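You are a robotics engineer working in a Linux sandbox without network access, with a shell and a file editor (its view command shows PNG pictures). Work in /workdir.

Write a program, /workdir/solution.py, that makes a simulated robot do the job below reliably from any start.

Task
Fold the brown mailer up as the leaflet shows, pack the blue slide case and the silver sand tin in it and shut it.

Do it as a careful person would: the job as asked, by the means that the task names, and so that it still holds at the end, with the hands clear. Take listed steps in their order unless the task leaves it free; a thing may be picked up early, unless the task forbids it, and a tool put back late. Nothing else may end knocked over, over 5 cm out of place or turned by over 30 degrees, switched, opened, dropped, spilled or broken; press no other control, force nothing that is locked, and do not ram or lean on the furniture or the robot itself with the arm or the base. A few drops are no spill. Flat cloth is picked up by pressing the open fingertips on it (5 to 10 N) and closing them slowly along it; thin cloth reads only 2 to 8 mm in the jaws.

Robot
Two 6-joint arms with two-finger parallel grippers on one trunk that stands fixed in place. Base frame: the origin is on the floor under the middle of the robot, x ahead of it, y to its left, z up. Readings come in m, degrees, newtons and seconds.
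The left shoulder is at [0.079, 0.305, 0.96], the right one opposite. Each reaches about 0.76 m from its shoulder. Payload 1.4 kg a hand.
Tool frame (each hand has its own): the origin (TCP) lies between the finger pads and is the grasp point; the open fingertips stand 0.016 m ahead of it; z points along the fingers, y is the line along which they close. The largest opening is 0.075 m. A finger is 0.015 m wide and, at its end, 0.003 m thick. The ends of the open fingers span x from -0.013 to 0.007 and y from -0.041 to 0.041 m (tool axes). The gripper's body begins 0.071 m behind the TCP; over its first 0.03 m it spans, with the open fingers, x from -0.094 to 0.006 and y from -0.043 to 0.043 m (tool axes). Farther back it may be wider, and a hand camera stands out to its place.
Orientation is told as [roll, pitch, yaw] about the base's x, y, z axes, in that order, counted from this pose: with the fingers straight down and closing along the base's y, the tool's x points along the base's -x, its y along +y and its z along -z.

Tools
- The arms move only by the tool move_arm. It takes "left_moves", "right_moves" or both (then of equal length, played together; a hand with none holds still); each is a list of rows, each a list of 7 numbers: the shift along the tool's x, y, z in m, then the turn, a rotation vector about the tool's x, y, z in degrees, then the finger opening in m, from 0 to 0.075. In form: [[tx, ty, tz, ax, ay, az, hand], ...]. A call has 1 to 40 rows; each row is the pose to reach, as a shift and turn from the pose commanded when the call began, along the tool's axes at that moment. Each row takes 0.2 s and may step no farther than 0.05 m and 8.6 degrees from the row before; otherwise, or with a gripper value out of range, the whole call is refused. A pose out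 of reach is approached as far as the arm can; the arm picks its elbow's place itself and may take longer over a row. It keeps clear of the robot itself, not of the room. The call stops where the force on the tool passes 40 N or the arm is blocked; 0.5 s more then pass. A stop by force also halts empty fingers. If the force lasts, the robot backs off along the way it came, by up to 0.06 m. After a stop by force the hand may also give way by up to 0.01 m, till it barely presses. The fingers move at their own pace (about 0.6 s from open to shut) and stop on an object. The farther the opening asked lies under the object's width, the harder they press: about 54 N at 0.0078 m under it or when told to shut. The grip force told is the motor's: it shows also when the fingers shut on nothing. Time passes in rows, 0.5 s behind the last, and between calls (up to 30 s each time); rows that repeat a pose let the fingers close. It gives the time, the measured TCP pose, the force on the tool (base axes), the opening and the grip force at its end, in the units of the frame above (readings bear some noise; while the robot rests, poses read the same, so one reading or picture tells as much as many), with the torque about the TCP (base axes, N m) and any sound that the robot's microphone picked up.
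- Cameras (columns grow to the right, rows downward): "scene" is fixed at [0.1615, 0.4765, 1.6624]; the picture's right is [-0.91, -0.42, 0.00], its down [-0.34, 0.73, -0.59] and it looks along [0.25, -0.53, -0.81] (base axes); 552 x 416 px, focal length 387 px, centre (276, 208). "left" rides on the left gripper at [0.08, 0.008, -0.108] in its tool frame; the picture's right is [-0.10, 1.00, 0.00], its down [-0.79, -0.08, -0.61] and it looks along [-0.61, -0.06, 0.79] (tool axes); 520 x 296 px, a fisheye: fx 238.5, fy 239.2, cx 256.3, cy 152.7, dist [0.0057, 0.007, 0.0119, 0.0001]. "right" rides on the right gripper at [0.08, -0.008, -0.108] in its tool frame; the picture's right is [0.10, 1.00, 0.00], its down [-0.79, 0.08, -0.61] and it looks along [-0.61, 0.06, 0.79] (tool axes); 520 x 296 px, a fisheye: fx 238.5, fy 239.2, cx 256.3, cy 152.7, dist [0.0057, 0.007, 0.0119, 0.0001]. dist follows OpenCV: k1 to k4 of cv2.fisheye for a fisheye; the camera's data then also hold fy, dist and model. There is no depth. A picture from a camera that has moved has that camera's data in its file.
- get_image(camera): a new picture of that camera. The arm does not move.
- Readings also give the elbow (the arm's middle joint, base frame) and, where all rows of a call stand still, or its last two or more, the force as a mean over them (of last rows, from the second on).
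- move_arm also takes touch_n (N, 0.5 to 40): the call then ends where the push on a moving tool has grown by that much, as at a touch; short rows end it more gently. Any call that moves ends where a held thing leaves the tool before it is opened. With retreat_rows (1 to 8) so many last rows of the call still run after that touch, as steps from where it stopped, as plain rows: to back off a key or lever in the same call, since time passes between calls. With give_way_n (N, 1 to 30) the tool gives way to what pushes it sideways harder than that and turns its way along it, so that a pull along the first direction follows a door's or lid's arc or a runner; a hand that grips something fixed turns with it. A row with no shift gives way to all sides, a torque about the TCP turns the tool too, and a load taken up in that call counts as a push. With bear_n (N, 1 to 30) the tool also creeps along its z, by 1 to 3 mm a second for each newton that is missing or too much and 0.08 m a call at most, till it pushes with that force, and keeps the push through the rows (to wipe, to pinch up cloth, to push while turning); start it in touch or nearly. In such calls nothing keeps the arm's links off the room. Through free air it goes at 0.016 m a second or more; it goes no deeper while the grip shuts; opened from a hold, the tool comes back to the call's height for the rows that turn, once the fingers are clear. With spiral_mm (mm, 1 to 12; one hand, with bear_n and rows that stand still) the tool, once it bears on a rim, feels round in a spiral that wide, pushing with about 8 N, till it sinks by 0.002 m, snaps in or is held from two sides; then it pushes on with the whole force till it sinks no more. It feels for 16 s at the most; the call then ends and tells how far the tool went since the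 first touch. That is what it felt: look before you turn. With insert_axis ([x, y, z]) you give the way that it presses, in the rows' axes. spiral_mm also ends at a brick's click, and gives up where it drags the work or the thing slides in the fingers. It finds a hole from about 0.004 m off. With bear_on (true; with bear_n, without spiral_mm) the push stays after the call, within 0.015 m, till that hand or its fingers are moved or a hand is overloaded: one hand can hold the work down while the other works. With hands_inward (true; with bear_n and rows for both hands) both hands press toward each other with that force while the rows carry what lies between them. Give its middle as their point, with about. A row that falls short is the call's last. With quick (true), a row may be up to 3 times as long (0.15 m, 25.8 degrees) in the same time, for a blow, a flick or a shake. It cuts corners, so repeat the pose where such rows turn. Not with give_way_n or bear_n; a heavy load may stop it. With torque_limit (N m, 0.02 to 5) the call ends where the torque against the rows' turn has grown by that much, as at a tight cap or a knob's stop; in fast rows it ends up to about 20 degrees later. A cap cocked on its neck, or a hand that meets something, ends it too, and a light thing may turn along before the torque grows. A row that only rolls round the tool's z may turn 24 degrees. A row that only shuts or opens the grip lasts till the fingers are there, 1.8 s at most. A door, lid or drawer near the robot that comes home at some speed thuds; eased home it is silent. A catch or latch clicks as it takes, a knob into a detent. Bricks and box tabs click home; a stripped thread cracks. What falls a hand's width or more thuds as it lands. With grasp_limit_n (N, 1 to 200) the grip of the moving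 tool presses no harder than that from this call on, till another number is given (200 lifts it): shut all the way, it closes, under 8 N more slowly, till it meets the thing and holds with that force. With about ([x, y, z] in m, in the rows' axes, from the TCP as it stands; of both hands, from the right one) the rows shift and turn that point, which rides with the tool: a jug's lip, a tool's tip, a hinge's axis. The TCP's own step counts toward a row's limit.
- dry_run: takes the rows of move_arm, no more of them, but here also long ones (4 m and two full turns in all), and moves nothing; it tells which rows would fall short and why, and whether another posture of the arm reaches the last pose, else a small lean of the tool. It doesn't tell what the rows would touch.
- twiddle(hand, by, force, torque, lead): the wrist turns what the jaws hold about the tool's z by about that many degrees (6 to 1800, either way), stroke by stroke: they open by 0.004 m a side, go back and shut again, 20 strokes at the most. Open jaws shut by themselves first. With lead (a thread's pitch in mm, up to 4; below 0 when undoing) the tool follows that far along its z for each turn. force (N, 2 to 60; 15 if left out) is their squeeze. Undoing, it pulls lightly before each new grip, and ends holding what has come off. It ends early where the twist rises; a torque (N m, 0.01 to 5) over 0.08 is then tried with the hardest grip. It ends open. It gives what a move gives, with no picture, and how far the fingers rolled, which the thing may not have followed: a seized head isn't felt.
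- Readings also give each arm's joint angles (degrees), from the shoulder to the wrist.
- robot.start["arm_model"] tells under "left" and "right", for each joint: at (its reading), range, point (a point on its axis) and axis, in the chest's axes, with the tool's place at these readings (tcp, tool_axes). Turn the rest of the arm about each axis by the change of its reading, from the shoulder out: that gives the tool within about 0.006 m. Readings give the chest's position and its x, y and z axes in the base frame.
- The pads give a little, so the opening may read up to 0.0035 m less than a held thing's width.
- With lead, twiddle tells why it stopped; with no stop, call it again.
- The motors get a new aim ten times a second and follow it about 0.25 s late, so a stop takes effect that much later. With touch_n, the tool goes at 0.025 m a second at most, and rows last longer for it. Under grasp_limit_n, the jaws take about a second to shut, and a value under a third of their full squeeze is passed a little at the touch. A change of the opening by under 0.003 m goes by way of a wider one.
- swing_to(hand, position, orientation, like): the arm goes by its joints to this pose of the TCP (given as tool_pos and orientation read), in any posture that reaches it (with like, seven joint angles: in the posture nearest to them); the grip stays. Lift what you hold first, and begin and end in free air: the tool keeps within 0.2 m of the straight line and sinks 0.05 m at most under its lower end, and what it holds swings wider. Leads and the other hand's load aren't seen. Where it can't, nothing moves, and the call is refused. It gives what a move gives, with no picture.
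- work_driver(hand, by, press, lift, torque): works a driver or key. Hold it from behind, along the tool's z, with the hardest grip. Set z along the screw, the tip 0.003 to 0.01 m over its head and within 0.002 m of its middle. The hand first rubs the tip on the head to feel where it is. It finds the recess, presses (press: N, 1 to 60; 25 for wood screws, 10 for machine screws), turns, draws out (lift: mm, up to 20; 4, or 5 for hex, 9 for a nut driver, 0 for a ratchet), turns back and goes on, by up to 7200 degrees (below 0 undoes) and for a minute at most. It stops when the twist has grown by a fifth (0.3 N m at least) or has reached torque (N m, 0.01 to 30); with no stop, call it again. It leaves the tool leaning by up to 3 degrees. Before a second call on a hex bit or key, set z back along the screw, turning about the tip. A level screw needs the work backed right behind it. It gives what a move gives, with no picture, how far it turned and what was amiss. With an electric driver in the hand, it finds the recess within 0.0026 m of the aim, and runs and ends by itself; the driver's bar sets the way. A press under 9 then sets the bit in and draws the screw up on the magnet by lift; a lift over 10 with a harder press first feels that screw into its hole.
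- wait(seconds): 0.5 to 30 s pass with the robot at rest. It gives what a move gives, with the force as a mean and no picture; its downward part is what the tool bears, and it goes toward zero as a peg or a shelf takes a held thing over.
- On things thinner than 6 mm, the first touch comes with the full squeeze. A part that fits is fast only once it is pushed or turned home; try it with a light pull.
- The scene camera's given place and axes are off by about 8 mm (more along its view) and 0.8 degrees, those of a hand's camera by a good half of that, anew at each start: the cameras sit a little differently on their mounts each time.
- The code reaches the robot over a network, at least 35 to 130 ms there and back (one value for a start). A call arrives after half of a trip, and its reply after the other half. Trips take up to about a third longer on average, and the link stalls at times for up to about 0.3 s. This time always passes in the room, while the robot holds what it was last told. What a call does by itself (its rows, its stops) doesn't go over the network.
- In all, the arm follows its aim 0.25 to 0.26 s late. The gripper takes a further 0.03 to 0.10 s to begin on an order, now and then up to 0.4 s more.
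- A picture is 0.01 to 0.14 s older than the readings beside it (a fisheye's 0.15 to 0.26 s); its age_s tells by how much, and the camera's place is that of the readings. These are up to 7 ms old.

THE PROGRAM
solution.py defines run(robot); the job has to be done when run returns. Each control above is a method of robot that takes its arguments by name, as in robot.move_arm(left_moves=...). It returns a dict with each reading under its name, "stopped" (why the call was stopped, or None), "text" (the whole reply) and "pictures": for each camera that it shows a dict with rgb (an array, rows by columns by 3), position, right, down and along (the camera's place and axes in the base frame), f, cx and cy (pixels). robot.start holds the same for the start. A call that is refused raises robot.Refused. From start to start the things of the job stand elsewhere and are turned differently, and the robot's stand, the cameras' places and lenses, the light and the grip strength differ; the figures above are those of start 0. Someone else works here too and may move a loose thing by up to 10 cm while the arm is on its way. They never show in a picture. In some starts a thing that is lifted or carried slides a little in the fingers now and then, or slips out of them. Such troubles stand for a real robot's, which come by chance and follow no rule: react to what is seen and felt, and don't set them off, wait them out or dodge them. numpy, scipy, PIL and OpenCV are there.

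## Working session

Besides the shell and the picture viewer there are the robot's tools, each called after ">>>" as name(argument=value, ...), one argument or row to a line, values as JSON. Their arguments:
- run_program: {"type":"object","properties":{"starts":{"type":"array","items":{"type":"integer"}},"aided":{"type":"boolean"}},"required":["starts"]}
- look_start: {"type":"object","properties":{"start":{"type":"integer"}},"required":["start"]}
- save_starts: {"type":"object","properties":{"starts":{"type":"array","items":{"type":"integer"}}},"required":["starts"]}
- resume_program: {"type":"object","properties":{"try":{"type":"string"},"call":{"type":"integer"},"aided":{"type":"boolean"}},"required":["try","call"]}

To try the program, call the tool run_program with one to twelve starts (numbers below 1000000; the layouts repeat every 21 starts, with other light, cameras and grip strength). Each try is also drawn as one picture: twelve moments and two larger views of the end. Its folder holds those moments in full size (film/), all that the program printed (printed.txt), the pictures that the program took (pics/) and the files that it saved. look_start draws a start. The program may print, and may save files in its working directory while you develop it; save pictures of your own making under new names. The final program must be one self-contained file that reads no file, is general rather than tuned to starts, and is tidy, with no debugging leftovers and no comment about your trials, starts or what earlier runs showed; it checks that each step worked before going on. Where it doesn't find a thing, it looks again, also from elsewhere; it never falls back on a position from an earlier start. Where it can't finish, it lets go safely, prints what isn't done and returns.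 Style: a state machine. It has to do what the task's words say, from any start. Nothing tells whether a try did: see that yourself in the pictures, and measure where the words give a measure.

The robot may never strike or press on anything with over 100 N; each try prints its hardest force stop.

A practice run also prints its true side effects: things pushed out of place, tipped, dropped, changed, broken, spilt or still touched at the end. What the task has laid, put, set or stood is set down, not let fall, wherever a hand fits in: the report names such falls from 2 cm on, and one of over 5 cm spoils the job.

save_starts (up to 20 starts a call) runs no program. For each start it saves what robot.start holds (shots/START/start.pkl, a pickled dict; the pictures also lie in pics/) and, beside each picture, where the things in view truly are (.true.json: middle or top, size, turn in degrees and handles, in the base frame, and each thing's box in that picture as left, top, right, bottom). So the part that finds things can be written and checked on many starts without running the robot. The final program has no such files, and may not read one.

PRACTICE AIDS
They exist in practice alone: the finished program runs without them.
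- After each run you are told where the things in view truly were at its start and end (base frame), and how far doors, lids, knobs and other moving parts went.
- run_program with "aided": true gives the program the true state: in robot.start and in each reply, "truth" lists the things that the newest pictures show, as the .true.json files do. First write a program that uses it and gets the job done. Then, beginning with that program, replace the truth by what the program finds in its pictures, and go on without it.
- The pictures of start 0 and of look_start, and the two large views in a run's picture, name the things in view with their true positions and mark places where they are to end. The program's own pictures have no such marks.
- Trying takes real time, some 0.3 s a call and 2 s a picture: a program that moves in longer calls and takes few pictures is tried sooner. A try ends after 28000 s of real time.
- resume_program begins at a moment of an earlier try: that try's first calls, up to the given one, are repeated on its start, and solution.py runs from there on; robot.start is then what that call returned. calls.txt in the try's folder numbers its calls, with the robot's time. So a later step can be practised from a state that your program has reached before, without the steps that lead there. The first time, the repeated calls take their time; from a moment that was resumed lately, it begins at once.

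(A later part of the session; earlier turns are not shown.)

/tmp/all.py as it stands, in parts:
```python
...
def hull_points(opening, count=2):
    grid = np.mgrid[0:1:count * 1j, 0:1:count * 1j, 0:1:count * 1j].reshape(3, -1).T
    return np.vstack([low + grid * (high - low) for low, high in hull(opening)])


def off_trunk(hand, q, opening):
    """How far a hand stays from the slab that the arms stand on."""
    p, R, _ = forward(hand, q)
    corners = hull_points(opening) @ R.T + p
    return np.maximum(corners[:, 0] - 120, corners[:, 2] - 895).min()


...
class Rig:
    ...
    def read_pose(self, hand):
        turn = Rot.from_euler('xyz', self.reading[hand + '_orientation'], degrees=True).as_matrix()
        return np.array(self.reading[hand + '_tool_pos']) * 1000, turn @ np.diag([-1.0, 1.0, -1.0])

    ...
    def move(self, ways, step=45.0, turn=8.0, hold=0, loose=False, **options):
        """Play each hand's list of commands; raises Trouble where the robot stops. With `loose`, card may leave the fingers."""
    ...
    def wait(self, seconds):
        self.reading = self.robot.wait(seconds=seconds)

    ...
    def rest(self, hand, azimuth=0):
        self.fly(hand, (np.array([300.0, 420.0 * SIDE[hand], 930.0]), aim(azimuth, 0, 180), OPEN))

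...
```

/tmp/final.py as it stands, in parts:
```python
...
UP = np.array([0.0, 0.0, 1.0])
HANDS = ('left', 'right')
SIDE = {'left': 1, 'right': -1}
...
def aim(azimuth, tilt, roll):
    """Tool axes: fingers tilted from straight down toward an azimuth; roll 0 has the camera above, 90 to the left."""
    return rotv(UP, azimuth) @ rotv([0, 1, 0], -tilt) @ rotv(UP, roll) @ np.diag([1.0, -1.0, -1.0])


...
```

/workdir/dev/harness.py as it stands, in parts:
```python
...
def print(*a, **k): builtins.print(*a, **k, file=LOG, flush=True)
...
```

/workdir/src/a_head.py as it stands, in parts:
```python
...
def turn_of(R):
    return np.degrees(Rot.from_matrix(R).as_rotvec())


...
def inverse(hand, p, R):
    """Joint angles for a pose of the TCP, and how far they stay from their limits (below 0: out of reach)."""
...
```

```bash
cd /workdir; for k in 6 11 14; do echo "== $k"; sed -n '/CHECKPOINT [0-9]*close/,$p' runs/059_start$k/log.txt | grep -v seen | sed -n '1,34p' | sed 's/ w0\.[0-9]//g; s/box err/b/; s/\[ */[/g; s/  */ /g; s/ L\[-[0-9]*\.[0-9]* -[^|]*|/ |/' | cut -c1-150 | if [ $k = 6 ]; then sed -n '14,40p'; else cat; fi; done
```

```text
== 6
CHECKPOINT 377close call 377 t=768 cpu=48 wall=1187
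379 look left 0.71 b 2 -10 -0.3 lid=48(-1~1)
382 holding | b 2 -10 -0.3 
384 look right 0.67 b 2 -10 -0.3 
386 close R[-40.2 -20.5 112.9] F[0. 0.6 -0.2] w54.2 | b 2 -10 -0.3 lid=59 tuck=63 w-=96
387 look left 0.61 b -3 -23 -0.9 lid=59(-4~2) tuck=63(+13~1) w-=96(-5~1)
388 close R[-39. -4.6 120.4] F[0. 0.6 -0.5] w45.9 | b -3 -23 -0.9 TILT 3 z4 
389 look left 0.33 b -3 -23 -0.9 TILT 3 z4 back=91(-4~3) lid=59(-8~6) tuck=63(+29~7) w-=95(-4~1)
390 look right 0.34 b -3 -23 -0.9 TILT 2 z4 back=91(-4~3) lid=59(-8~6) tuck=63(+29~7) w-=95(-4~1)
391 look scene 0.32 b -3 -23 -0.9 TILT 2 z4 back=91(-4~3) lid=59(-8~6) tuck=63(+29~7) w-=95(-4~1)
391 TROUBLE the mailer is not in sight | b -3 -23 -0.9 TILT 2 z4 
close: the mailer is not in sight
CHECKPOINT 404close call 404 t=828 cpu=57 wall=1266
406 look left 0.67 b 3 -9 -0.3 lid=48(-4~1) w-=95(-4~1)
409 holding | b 3 -9 -0.3 
411 look right 0.76 b 3 -8 -0.3 w-=96(-5~1)
413 close R[-40.5 -23.8 113.3] F[0.6 0.5 0.4] w54.2 | b 3 -8 -0.3 lid=56 tuck=66 w-=98
414 look left 0.61 b -2 -23 -0.9 tuck=66(+12~1) w-=98(-7~1)
415 close R[-39.7 -5.5 123.4] F[-0.4 0.8 -0.9] w44.3 | b -2 -23 -0.9 TILT 2 z4 w-=96
416 look left 0.37 b -2 -23 -0.9 TILT 2 z4 back=91(-4~3) lid=57(-6~6) tuck=66(+28~7) w-=96(-5~1)
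417 look right 0.35 b -2 -22 -0.9 TILT 2 z4 back=91(-4~3) lid=57(-6~6) tuck=66(+28~7) w-=96(-5~1)
== 11
CHECKPOINT 320close call 320 t=684 cpu=28 wall=1014
322 look left 0.85 b 8 -3 -0.5 
325 holding | b 8 -3 -0.5 
327 look right 0.78 b 7 -3 -0.5 
329 close R[-40. -6.5 124.3] F[-0.6 1.9 -2.8] w53.7 | b 7 -3 -0.5 back=91 lid=33 tuck=95
330 look left 0.51 b 7 -3 -0.5 back=91(-4~3) lid=33(+10~6) tuck=95(-13~7)
331 close R[-39.6 -13. 104.7] F[0.1 2.2 -1.8] w50.5 | b 7 -3 -0.5 lid=45 tuck=110
332 look left 0.55 b 7 -3 -0.5 back=91(-4~3) lid=44(+7~6) tuck=110(-12~7)
333 close R[-39.3 -7.9 104.6] F[0. 1.3 -1.2] w46.3 | b 7 -3 -0.5 lid=41 tuck=121
334 look left 0.52 b 7 -3 -0.5 back=91(-4~3) lid=41(+10~6) tuck=121(-15~7)
335 in R[-39.9 -12. 87.9] F[-1. 2.2 -2.5] w45.8 | b 7 -3 -0.5 lid=52 tuck=127
336 pressed R[-41.5 -36.1 76.6] F[-1. -1.2 -4.1] w61.8 | b 7 -3 -0.5 lid=84 tuck=58
346 end lean 48 {'back': 90, 'lid': 48, 'tuck': 60} | b 7 -3 -0.2 
CHECKPOINT 346close call 346 t=756 cpu=36 wall=1119
348 look left 0.80 b 7 -3 -0.2 lid=48(-1~1)
350 holding | b 7 -3 -0.2 
352 look right 0.63 b 7 -3 -0.2 
354 close R[-40.4 -20.7 112.8] F[0.4 0.6 0.5] w54.3 | b 7 -3 -0.2 lid=58 tuck=68
355 look left 0.64 b 3 -15 -0.6 lid=58(-4~2) tuck=68(+12~1)
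356 close R[-39. -5.5 120.1] F[0.3 0.9 -0.2] w46.3 | b 3 -15 -0.6 TILT 2 z3 
357 look left 0.47 b 3 -15 -0.6 TILT 2 z3 back=91(-4~3) lid=58(-8~6) tuck=68(+28~7)
358 close R[-37.7 -3.3 119.6] F[0.1 2.2 -0.7] w40.2 | b 3 -15 -0.6 TILT 1 z2 lid=61
359 look left 0.31 b 3 -15 -0.6 TILT 1 z2 lid=61(-10~6) tuck=68(+38~7)
360 look right 0.11 b 4 -15 -0.6 TILT 1 z2 lid=61(-10~6) tuck=68(+38~7)
361 look scene 0.40 b 4 -15 -0.6 TILT 1 z2 lid=61(-10~6) tuck=68(+38~7)
361 TROUBLE the mailer is not in sight | b 4 -15 -0.6 TILT 1 z2 
close: the mailer is not in sight
CHECKPOINT 374close call 374 t=819 cpu=46 wall=1212
376 look left 0.78 b 8 -2 0.2 lid=48(-1~1)
379 holding | b 8 -2 0.2 
381 look right 0.72 b 8 -2 0.2 
383 close R[-39.7 -21.7 112.9] F[0.2 0.7 0. ] w54.0 | b 7 -2 0.2 lid=56 tuck=74
384 look left 0.67 b 3 -15 -0.2 tuck=74(+10~1)
385 close R[-39. -9.1 118.2] F[-0.2 1.3 -1. ] w45.4 | b 4 -14 -0.2 TILT 2 z3 
== 14
CHECKPOINT 383close call 383 t=734 cpu=32 wall=1123
385 look left 0.53 b -1 0 0.0 back=83(+6~0) lid=0(-7~1)
388 holding | b -1 0 0.0 
390 look right 0.87 b -2 1 -0.0 back=83(+6~0) lid=0(-7~1)
392 close R[-39.2 -14.6 122.8] F[0.2 1.9 -1.9] w54.1 | b -2 1 -0.0 back=89 lid=39 tuck=87
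393 look left 0.54 b -2 1 -0.0 tuck=87(-5~7)
394 close R[-39.3 -13.6 114.1] F[0.1 2.8 -2.1] w46.5 | b -2 1 -0.0 lid=44 tuck=107
395 look left 0.53 b -2 1 -0.0 lid=44(+6~6) tuck=107(-9~7)
396 close R[-39.1 -10.9 112.4] F[0.3 2.3 -1.6] w42.7 | b -2 1 -0.0 tuck=117
397 look left 0.55 b -2 1 -0.0 lid=44(+7~6) tuck=117(-11~7)
398 in R[-39.2 -14. 96.7] F[-0.9 2.1 -3. ] w45.5 | b -2 1 -0.0 lid=48 tuck=125
399 pressed R[-41.4 -36.6 76.6] F[-0.8 -1. -4.3] w61.7 | b -3 1 -0.0 back=91 lid=84 tuck=59
409 end lean 48 {'back': 92, 'lid': 46, 'tuck': 61} | b -3 -3 0.2 
CHECKPOINT 409close call 409 t=805 cpu=40 wall=1227
411 look left 0.76 b -3 -3 0.3 lid=47(-2~1)
414 holding | b -3 -3 0.3 
416 look right 0.67 b -3 -3 0.3 
418 close R[-39.7 -20.4 113.8] F[0.1 0.7 -0.6] w53.9 | b -4 -3 0.3 lid=58 tuck=66
419 look left 0.64 b -8 -18 -0.1 tuck=66(+13~1)
420 close R[-38.1 -1.3 123.1] F[-0.5 0.7 -1.1] w44.3 | b -7 -18 -0.1 TILT 3 z5 
421 look left 0.37 b -7 -18 -0.1 TILT 3 z5 back=91(-4~3) lid=58(-7~6) tuck=66(+29~7)
422 look right 0.46 b -7 -17 -0.1 TILT 3 z5 back=91(-4~3) lid=58(-7~6) tuck=66(+29~7)
423 close R[-37.1 -2. 120. ] F[0. 1.9 -0.7] w39.5 | b -6 -18 -1.1 TILT 2 z3 lid=61
424 look left 0.25 b -6 -18 -1.1 TILT 2 z3 lid=61(-10~6) tuck=66(+40~7)
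425 look right 0.09 b -6 -18 -1.1 TILT 2 z3 lid=61(-10~6) tuck=66(+40~7)
426 look scene 0.44 b -6 -18 -1.1 TILT 2 z3 lid=61(-10~6) tuck=66(+40~7)
426 TROUBLE the mailer is not in sight | b -6 -18 -1.1 TILT 2 z3 
close: the mailer is not in sight
CHECKPOINT 439close call 439 t=868 cpu=51 wall=1317
441 look left 0.79 b -3 -3 0.1 lid=48(-1~1)
444 holding | b -3 -3 0.1 
446 look right 0.67 b -3 -3 0.1 
448 close R[-39.6 -19.4 114.5] F[-0.2 0.9 -0.6] w54.7 | b -3 -3 0.1 lid=57 tuck=67
449 look left 0.61 b -7 -15 -0.4 lid=57(-4~2) tuck=67(+11~1)
```

```bash
cd /workdir; cat > dev/x1.py <<'E'
def exp(j):
    def res(tag):
        out=[]
        for h in HANDS:
            p,R=j.read_pose(h); c=j.command[h]
            out.append('%s dp%s dr%s F%s'%(h[0],p-c[0],turn_of(R@c[1].T),j.reading[h+'_force']))
        builtins.print(tag,'t=%.1f'%j.reading['time'],*out)
    def tour(tag):
        for x,y,z,t in ((430,120,860,0),(300,420,930,0),(480,300,880,40)):
            j.move({h:[(np.array([x,y*SIDE[h]*1.+60*SIDE[h],z]),aim(0,t,180),None)] for h in HANDS},hold=1); res(tag)
    def sync(h):
        p,R,_=j.command[h]
        o=Rot.from_matrix(R@np.diag([-1.,1,-1])).as_euler('xyz',degrees=True)
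        j.reading=j.robot.swing_to(hand=h,position=(p/1000).tolist(),orientation=o.tolist(),like=j.reading[h+'_joint angles'])
    for h in HANDS: j.rest(h)
    tour('raw')
    for h in HANDS: sync(h); res('sync')
    builtins.print(j.reading['text'][:300].replace('\n',' ; '))
    tour('synced')
    for h in HANDS: j.rest(h)
    for y,z,t in ((-363,780,32),(-363,830,32),(-150,780,32),(-150,850,32),(-363,760,0),(-150,760,0),(-150,800,0),(-480,780,32)):
        R=aim(0,t,180); p0,R0,_=j.command['right']; xs=np.arange(380,180,-8)
        rows=[np.r_[(np.array([x,y,z])-p0)@R0/1000,turn_of(R0.T@R),0.075].tolist() for x in xs]
        r=j.robot.dry_run(right_moves=rows); m=re.search(r'row (\d+)',r['text'])
        x=xs[int(m.group(1))-1] if m else xs[-1]; q,mg=inverse('right',np.array([x,y,z]),R); c=hull_points(75)@R.T+[x,y,z]
        builtins.print(y,z,t,'x',x,'margin %.0f trunk %.0f'%(mg,off_trunk('right',q,75)),c[c[:,0].argmin()],r['text'][:140].replace('\n',' ; '))
    for h in HANDS: sync(h)
    P={h:np.array([430,430.*SIDE[h],790]) for h in HANDS}; R=aim(0,0,180)
    P['right'][1]=-330
    j.move({h:[(P[h],R,0)] for h in HANDS},hold=2); res('low')
    try: j.move({'left':[(P['left']-46*UP,R,0)],'right':[(P['right']-30*UP,R,0),(P['right']-80*UP,R,0)]},step=8,hold=2)
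    except Trouble as e: builtins.print(e)
    res('stopped'); j.wait(1); res('later')
    j.move({h:[(P[h],R,0)] for h in HANDS},hold=2); res('up')
    tour('after')
E
./mk @exp dev/x1.py
```

```text
(no output)
```

>>> run_program(
  starts=[0],
  aided=true,
)

```text
start 0: the program ran to its end; ended at 41 s after 29 calls; force stops 1, the hardest at 53 N; side effects: none; picture: runs/060_start0/film.png
truly, at the start (base frame, m): brown mailer middle [0.432, -0.198, 0.741], turned -131.0 degrees; blue slide case middle [0.522, 0.141, 0.749], turned 14.0 degrees; brown mailer inside top [0.435, -0.2, 0.743], turned -131.0 degrees; silver sand tin middle [0.467, -0.516, 0.749], turned -34.0 degrees; brown mailer right inner wall middle [0.307, -0.34, 0.741], turned to 0.0 degrees (shut 90.0, open 0.0); brown mailer right wall top middle [0.33, -0.314, 0.741], turned to 0.0 degrees (shut 90.0, open 0.0); brown mailer right outer wall middle [0.353, -0.288, 0.741], turned to -0.0 degrees (shut 90.0, open 0.0); brown mailer right back ear middle [0.423, -0.335, 0.741], turned to 0.0 degrees (shut 90.0, open 0.0); brown mailer right front ear middle [0.297, -0.224, 0.741], turned to -0.0 degrees (shut 90.0, open 0.0)
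truly, at the end (base frame, m): brown mailer middle [0.431, -0.198, 0.742], turned -131.0 degrees; blue slide case middle [0.522, 0.141, 0.749], turned 14.0 degrees; brown mailer inside top [0.434, -0.2, 0.743], turned -131.0 degrees; silver sand tin middle [0.467, -0.516, 0.749], turned -34.0 degrees; brown mailer right lid wing middle [0.492, -0.385, 0.742], turned to 0.2 degrees (shut 90.0, open 0.0); brown mailer right back ear middle [0.422, -0.335, 0.741], turned to -0.0 degrees (shut 90.0, open 0.0); brown mailer lid middle [0.558, -0.31, 0.742], turned to 0.0 degrees (shut 90.0, open 0.0); brown mailer back wall middle [0.495, -0.254, 0.741], turned to -0.0 degrees (shut 90.0, open 0.0); brown mailer right outer wall middle [0.351, -0.288, 0.742], turned to 0.0 degrees (shut 90.0, open 0.0); brown mailer tuck flap middle [0.618, -0.363, 0.742], turned to -0.0 degrees (shut 90.0, open 0.0); brown mailer right wall top middle [0.328, -0.314, 0.742], turned to -0.0 degrees (shut 90.0, open 0.0); brown mailer right inner wall middle [0.305, -0.339, 0.742], turned to -0.0 degrees (shut 90.0, open 0.0); brown mailer left lid wing middle [0.624, -0.235, 0.742], turned to -0.0 degrees (shut 90.0, open 0.0); brown mailer left back ear middle [0.566, -0.172, 0.742], turned to 0.0 degrees (shut 90.0, open 0.0); brown mailer right front ear middle [0.296, -0.224, 0.742], turned to 0.0 degrees (shut 90.0, open 0.0); brown mailer front wall middle [0.367, -0.141, 0.742], turned to -0.0 degrees (shut 90.0, open 0.0)
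truly, parts that move: brown mailer right inner wall turns from 90 (shut) to 0 (open) degrees: 0 at the start, 0 to 0 on the way, -0 at the end; brown mailer right wall top turns from 90 (shut) to 0 (open) degrees: 0 at the start, 0 to 0 on the way, -0 at the end; brown mailer right outer wall turns from 90 (shut) to 0 (open) degrees: -0 at the start, -0 to -0 on the way, 0 at the end; brown mailer right back ear turns from 90 (shut) to 0 (open) degrees: 0 at the start, 0 to 0 on the way, -0 at the end; brown mailer right front ear turns from 90 (shut) to 0 (open) degrees: -0 at the start, -0 to -0 on the way, 0 at the end; brown mailer right lid wing turns from 90 (shut) to 0 (open) degrees: 0 at the start, 0 to 0.2 on the way, 0.2 at the end; brown mailer back wall turns from 90 (shut) to 0 (open) degrees: -0 at the start, -0 to -0 on the way, -0 at the end; brown mailer lid turns from 90 (shut) to 0 (open) degrees: -0 at the start, -0 to -0 on the way, 0 at the end
0.3, -1.0, -1.2] r dp[-3.7  1.  -0.6] dr[-0.4  0.2 -0.2] F[-0.5, 0.4, -1.5]
synced t=17.7 l dp[-0.8 -2.7  0.4] dr[-0.2 -0.2 -0. ] F[-1.9, 0.3, 0.9] r dp[-1.7  2.6 -1. ] dr[-0.   0.2  0.3] F[1.1, -0.4, 1.0]
-363 780 32 x 308 margin 16 trunk 38 [ 157.7 -385.   839.4] right hand would fall short: row 10, 11, 12, 13, 14, 15, 16, 17, 18, 19, 20, 21, 22, 23, 24, 25 (row 10: the arm would meet the robot's body
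-363 830 32 x 244 margin 11 trunk -8 [  93.7 -385.   889.4] right hand would fall short: row 18, 19, 20, 21, 22, 23, 24, 25 (row 18: the arm would meet the robot's body; short by 0.005 m and 0.0 degre
-150 780 32 x 308 margin 27 trunk 38 [ 157.7 -172.   839.4] right hand would fall short: row 10, 11, 12, 13, 14, 15, 16, 17, 18, 19, 20, 21, 22, 23, 24, 25 (row 10: the arm would meet the robot's body
-150 850 32 x 188 margin 22 trunk -14 [  37.7 -172.   909.4] every row is in reach
-363 760 0 x 188 margin 19 trunk -28 [  92. -385.  890.] right hand would fall short: row 25 (row 25: the arm would meet the robot's body; short by 0.009 m and 0.0 degrees; no clear posture reaches
-150 760 0 x 188 margin 30 trunk -28 [  92. -172.  890.] every row is in reach
-150 800 0 x 188 margin 32 trunk 1 [  92. -172.  930.] every row is in reach
-480 780 32 x 196 margin 20 trunk -56 [  45.7 -502.   839.4] right hand would fall short: row 24, 25 (row 24: the arm would meet the robot's body; short by 0.006 m and 0.0 degrees; no clear posture rea
low t=28.1 l dp[-2.2  0.5  1.2] dr[-0.  -0.2 -0.1] F[-3.9, 0.0, 0.0] r dp[-3.4  0.4  0.9] dr[0.2 0.1 0.1] F[-1.2, 0.7, 0.7]
the robot stopped: stopped in row 10 (right hand): the force on the tool passed its limit at 53 N (the readings are from after the stop); the commanded pose is now the measured one
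stopped t=31.4 l dp[0. 0. 0.] dr[0. 0. 0.] F[0.0, 0.4, 3.7] r dp[0. 0. 0.] dr[0. 0. 0.] F[2.7, -0.4, 4.9]
later t=33.1 l dp[0. 0. 0.] dr[0. 0. 0.] F[0.1, 0.7, 3.0] r dp[ 0.1 -0.2  0.2] dr[-0.   0.1  0. ] F[-2.8, 0.0, 3.7]
up t=34.2 l dp[-0.4 -0.9 -2.2] dr[0.  0.1 0. ] F[0.2, 0.9, -1.0] r dp[-1.8 -0.5 -1.9] dr[ 0.1  0.7 -0.1] F[1.6, 0.6, -1.3]
after t=36.2 l dp[-2.6 -4.   0.9] dr[-0.7 -0.1 -0.2] F[-5.6, 1.1, -0.4] r dp[ 0.6  3.6 -1.3] dr[0.4 0.7 0.2] F[2.1, 0.4, 0.2]
after t=38.6 l dp[-2.   1.7  0.1] dr[ 0.3  0.1 -0. ] F[-4.5, -3.2, -1.7] r dp[-0.7 -1.8  2.2] dr[-0.4  0.7 -0.2] F[-3.2, 1.9, -0.6]
after t=40.5 l dp[ 0.8 -1.1  0.3] dr[-0.5 -0.   0.1] F[0.6, -0.3, 1.9] r dp[-4.1  1.4 -1. ] dr[-0.2  0.7  0.1] F[0.9, 0.7, 1.1]
END 29 False {}
```

```bash
cd /workdir; wc -l src/*.py; cat src/e_rig.py
```

```text
   114 src/a_head.py
    58 src/b_model.py
   279 src/c_vis.py
   101 src/c_wis.py
   144 src/d_belief.py
   245 src/e_rig.py
   366 src/f_job.py
   153 src/g_walls.py
   197 src/h_ears.py
   156 src/i_lid.py
    84 src/j_plan.py
  1897 total
# ---------------------------------------------------------------- moving and looking
def hull(opening):
    """Boxes (lower and upper corner, tool axes) that enclose a hand."""
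    boxes = [[(-94, -43, -101), (6, 43, -71)], [(-80, -36, -200), (-8, 36, -101)], [(0, -22, -130), (96, 22, -96)]]
    for back, thick, low, high in ((-13, 4, 6, 16), (-23, 7, -10, 6), (-35, 13, -27, -10), (-55, 18, -50, -27), (-77, 23, -71, -50)):
        boxes += [[(back, opening / 2, low), (7, opening / 2 + thick, high)], [(back, -opening / 2 - thick, low), (7, -opening / 2, high)]]
    return np.array(boxes, float)


def hull_points(opening, count=2):
    grid = np.mgrid[0:1:count * 1j, 0:1:count * 1j, 0:1:count * 1j].reshape(3, -1).T
    return np.vstack([low + grid * (high - low) for low, high in hull(opening)])


def off_trunk(hand, q, opening):
    """How far a hand stays from the slab that the arms stand on."""
    p, R, _ = forward(hand, q)
    corners = hull_points(opening) @ R.T + p
    return np.maximum(corners[:, 0] - 120, corners[:, 2] - 895).min()


def panel_points(name):
    outline = PANELS[name][3]
    grid = np.mgrid[outline[:, 0].min():outline[:, 0].max():14, outline[:, 1].min():outline[:, 1].max():14].reshape(2, -1).T
    rim = [np.linspace(a, b, int(np.linalg.norm(b - a) / 14) + 1, endpoint=False) for a, b in zip(outline, np.roll(outline, -1, 0))]
    return np.vstack([grid[covers(name, grid)], *rim]) @ np.eye(2, 3) + UP * CARD / 2


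LIMB = 38.0
PANEL_POINTS = [panel_points(name) for name in NAMES]
RAISES = np.array([[0, 0, 0, 0, 0, 0], [0, -8, 0, 8, 0, 0], [0, -18, 2, 14, 0, 0], [0, -25, 22, 0, 0, 0], [0, -35, 5, 10, 0, 0],
                   [0, 0, -25, 22, 0, 0], [0, -12, -30, 38, 0, 0]], float)


class Rig:
    """The robot's arms and cameras, worked in the mailer's frame through what is known of their errors."""

    def __init__(self, robot):
        self.robot, self.reading, self.belief = robot, robot.start, Belief()
        self.command = {hand: (*self.read_pose(hand), min(self.opening(hand), OPEN)) for hand in HANDS}
        self.tones, self.mounts, self.others, self.holds = {}, {hand: [] for hand in HANDS}, {}, {}
        self.mailer, self.view, self.clicks = self.belief.mailer(), None, 0

    def read_pose(self, hand):
        turn = Rot.from_euler('xyz', self.reading[hand + '_orientation'], degrees=True).as_matrix()
        return np.array(self.reading[hand + '_tool_pos']) * 1000, turn @ np.diag([-1.0, 1.0, -1.0])

    def opening(self, hand):
        return self.reading[hand + '_grip_width'] * 1000

    def joints(self, hand):
        return inverse(hand, *self.read_pose(hand))[0]

    def pose(self, hand, at=TIP):
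        """Where a point of the tool is, and the tool's axes, in the mailer's frame."""
        p, R, _ = self.belief.true_pose(hand, self.joints(hand))
        return (p + R @ at - self.mailer.origin) @ self.mailer.axes, self.mailer.axes.T @ R

    def force(self, hand, at=TIP):
        """The force that a point of the tool exerts (mailer's frame), from how far the soft joints lag."""
        q, trust = self.joints(hand), np.array([1, 1, 1, 8, 8, 8.0])
        torque = STIFFNESS * np.radians(inverse(hand, *self.command[hand][:2])[0] - q)
        return np.linalg.lstsq(leverage(hand, q, at) * trust[:, None], torque * trust, rcond=None)[0] @ self.mailer.axes

    def posture(self, hand, place, R, at=TIP):
        axes = self.mailer.axes
        return self.belief.joints_for(hand, self.mailer.origin + axes @ (place - R @ at), axes @ R)

    def way(self, hand, place, R, force=(0, 0, 0), grip=None, at=TIP):
        """The command that puts a point of the tool at a place of the mailer's frame, exerting a force there."""
        q, margin = self.posture(hand, place, R, at)
        if margin < 0:
            raise Trouble(f'the {hand} arm does not reach {np.round(place)}')
        q = q + np.degrees(leverage(hand, q, at) @ self.mailer.axes @ force / STIFFNESS)
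        return *forward(hand, np.clip(q, *RANGES.T))[:2], grip

    def rows(self, hand, ways, step, turn):
        rows, (p0, R0, grip) = [], self.command[hand]
        for p, R, opening in ways:
            swing, grip = turn_of(R0.T @ R), grip if opening is None else opening
            count = int(max(np.linalg.norm(p - p0) / step, np.linalg.norm(swing) / turn)) + 1
            rows += [(p0 + (p - p0) * i / count, R0 @ turn_by(swing * i / count), grip) for i in range(1, count + 1)]
            p0, R0 = p, R
        return rows

    def move(self, ways, step=45.0, turn=8.0, hold=0, loose=False, **options):
        """Play each hand's list of commands; raises Trouble where the robot stops. With `loose`, card may leave the fingers."""
        rows = {hand: self.rows(hand, ways[hand], step, turn) for hand in ways}
        count = max(map(len, rows.values())) + hold
        rows = {hand: mine + mine[-1:] * (count - len(mine)) for hand, mine in rows.items()}
        for first in range(0, count, 40):
            moves = {}
            for hand, mine in rows.items():
                p0, R0, _ = self.command[hand]
                moves[hand + '_moves'] = [np.r_[(p - p0) @ R0 / 1000, turn_of(R0.T @ R), grip / 1000].tolist()
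                                          for p, R, grip in mine[first:first + 40]]
                self.command[hand] = mine[first:first + 40][-1]
            self.reading = self.robot.move_arm(**moves, **options)
            self.clicks += str(self.reading.get('heard')).count('click')
            why = self.reading['stopped'] or next((key for key in self.reading if 'out of reach' in key), None)
            if why:
                for hand in rows:
                    self.command[hand] = (*self.read_pose(hand), self.command[hand][2])
                row = re.search(r'row (\d+)', why)
                if loose and row and 'left the tool' in why:
                    done = first + int(row.group(1))
                    return self.move({hand: mine[done:] or mine[-1:] for hand, mine in rows.items()}, step, turn, 0, done < count, **options)
                raise Trouble(f'the robot stopped: {why}')

    def go(self, hand, *ways, **options):
        self.move({hand: ways}, **options)

    def settle(self, hand, place, R, force=(0, 0, 0), at=TIP, **options):
        """Go to a place and make up for the arm's lag; returns the shift that this took."""
        shift = np.zeros(3)
        for _ in range(4):
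            self.go(hand, self.way(hand, place + shift, R, force, at=at), **options)
            miss = place - self.pose(hand, at)[0]
            if np.linalg.norm(miss) < 1.3:
                break
            shift = shift + np.clip(miss, -5, 5)
        return shift

    def grip(self, hand, opening, **options):
        self.go(hand, (*self.command[hand][:2], opening), **options)

    def wait(self, seconds):
        self.reading = self.robot.wait(seconds=seconds)

    def limbs(self, hand, q):
        """The middles of balls that enclose the forearm and the wrist with its motor."""
        _, elbow, cuff, wrist, back = skeleton(q)
        balls = np.vstack([np.linspace(elbow, cuff, 7)[2:], (cuff + wrist) / 2, wrist, wrist - 35 * back, wrist - 66 * back]) @ MIRROR[hand]
        (read_p, read_R, _), (p, R, _) = forward(hand, q), self.belief.true_pose(hand, q)
        return (balls - read_p) @ read_R @ R.T + p

    def obstacles(self, hand, but=None):
        other = OTHER[hand]
        p, R, _ = self.belief.true_pose(other, self.joints(other))
        card = [points @ Rn.T + t for points, Rn, t in zip(PANEL_POINTS, *self.mailer.panels())]
        skin = (self.limbs(other, self.joints(other))[:, None] + LIMB * np.vstack([np.eye(3), -np.eye(3)])).reshape(-1, 3)
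        return np.vstack([*card, hull_points(self.opening(other), 3) @ R.T + p, skin, *[points for name, points in self.others.items() if name != but]])

    def clearance(self, hand, q, opening, obstacles, floor=TABLE):
        p, R, _ = self.belief.true_pose(hand, q)
        boxes, corners, near = hull(opening), hull_points(opening) @ R.T + p, (obstacles - p) @ R
        near = near[np.abs(near - [0, 0, -90]).max(1) < 160][:, None]
        gaps = np.linalg.norm(np.maximum(np.maximum(boxes[:, 0] - near, near - boxes[:, 1]), 0), axis=2)
        balls = self.limbs(hand, q)
        arm = min(cdist(balls, obstacles).min(), balls[:, 2].min() - TABLE) - LIMB
        return min(gaps.min(initial=60), corners[:, 2].min() - floor, off_trunk(hand, q, opening), arm)

    def route(self, hand, goal, opening, room=25.0):
        """Postures from the present one to the goal: straight in the joints where that is clear, else over the top."""
        start, obstacles = inverse(hand, *self.command[hand][:2])[0], self.obstacles(hand)
        ends = [self.clearance(hand, q, opening, obstacles) for q in (start, goal)]
        best = (-np.inf, None)
        for i, j in sorted(np.ndindex(len(RAISES), len(RAISES)), key=sum):
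            stops = np.clip([start, start + RAISES[i], goal + RAISES[j], goal], *RANGES.T)
            path = np.vstack([np.linspace(a, b, int(np.abs(b - a).max() / 5) + 2)[1:] for a, b in zip(stops, stops[1:]) if (a != b).any()] or [goal])
            places = np.array([forward(hand, q)[0] for q in (start, *path)])
            gone = np.cumsum(np.linalg.norm(np.diff(places, axis=0), axis=1))
            needed = np.minimum(room, np.minimum(ends[0] + 0.15 * gone, ends[1] + 0.15 * (gone[-1] - gone)))
            spare = np.inf
            for q, need in zip(path, needed):
                spare = min(spare, self.clearance(hand, q, opening, obstacles) - need)
                if spare < best[0]:
                    break
            best = max(best, (spare, path), key=lambda option: option[0])
            if spare > -3:
                break
        if best[0] < 5 - room:
            raise Trouble(f'the {hand} hand finds no free way')
        return best[1]

    def fly(self, hand, way):
        """Go through free air to a command."""
        grip = self.command[hand][2] if way[2] is None else way[2]
        path = self.route(hand, inverse(hand, *way[:2])[0], grip)
        self.go(hand, *[(*forward(hand, q)[:2], grip) for q in path], hold=1)

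    def rest(self, hand, azimuth=0):
        self.fly(hand, (np.array([300.0, 420.0 * SIDE[hand], 930.0]), aim(azimuth, 0, 180), OPEN))

    def picture(self, camera):
        view = View(self.robot.get_image(camera=camera)['pictures'][camera], self.tones.get(camera), self.mailer if camera in HANDS else None)
        self.tones[camera] = view.tone
        if camera in HANDS:
            view.pivot, axes = self.read_pose(camera)
            view.hand, view.joints = camera, self.joints(camera)
            if self.opening(camera) > OPEN - 1 and len(self.mounts[camera]) < 5:
                self.mounts[camera] += [e for e in [mount_error(view, view.pivot, axes)] if e is not None]
            view.p = view.p + axes @ np.median(self.mounts[camera] or [np.zeros(3)], axis=0)
        return view

    def look(self, camera, search=False):
        """Take a picture and learn from it; with `search`, or where the mailer isn't as expected, seek it all over the table."""
        view = self.picture(camera)
        share = 0.0 if search else self.belief.observe(view)
        if share <= 0.45:
            trial = copy.deepcopy(self.belief)
            found, match = search_mailer(trial.corrected(view)[0], trial.mailer(), np.arange(-40, 41, 4))
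            if np.linalg.norm(found.origin - trial.mailer().origin) > 45 or not search:
                trial.loosen(PLACE, [30, 30, 15])
            share = trial.observe(view, trial.drawn_to(view, found))
            if share > 0.6:
                self.belief = trial
        self.mailer, self.view = self.belief.mailer(), view
        return share

    def see(self, hand):
        """Look before going on; raises Trouble where no camera finds the mailer about where it should be."""
        before = self.belief.mean[PLACE].copy()
        if not any(self.look(camera) > 0.45 for camera in (hand, OTHER[hand], 'scene')):
            raise Trouble('the mailer is not in sight')
        if (np.abs(self.belief.mean[PLACE] - before) > [22, 22, 11]).any():
            raise Trouble('the mailer is not where it was')

    def recognise(self, views, guesses):
        """Adopt, of several guesses at some creases' angles, the one that fits the views best; returns its share of edges found."""
        trials = []
        for guess in guesses:
            trial = copy.deepcopy(self.belief)
            for name, angle in guess.items():
                trial.assume(CREASE[name], angle, 8)
            trials.append((max([trial.observe(view) for view in views]), trial))
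        share, trial = max(trials, key=lambda option: option[1].score)
        if share > 0.45:
            self.belief, self.mailer = trial, trial.mailer()
        return share

    def require(self, **limits):
        """Raise Trouble unless each of these creases is seen bent by at least so much."""
        for name, least in limits.items():
            if self.mailer.angles[name] < least:
                raise Trouble(f'the crease "{name}" stands at only {self.mailer.angles[name]:.0f} degrees')

    def unsure(self, place=0.0, turn=0.0, **creases):
        """Note that the mailer may have slid and turned by so much, and give creases a new (angle, doubt)."""
        self.belief.loosen(PLACE, [place, place, turn])
        for name, (angle, doubt) in creases.items():
            self.belief.assume(CREASE[name], angle, doubt)
        self.mailer = self.belief.mailer()
```

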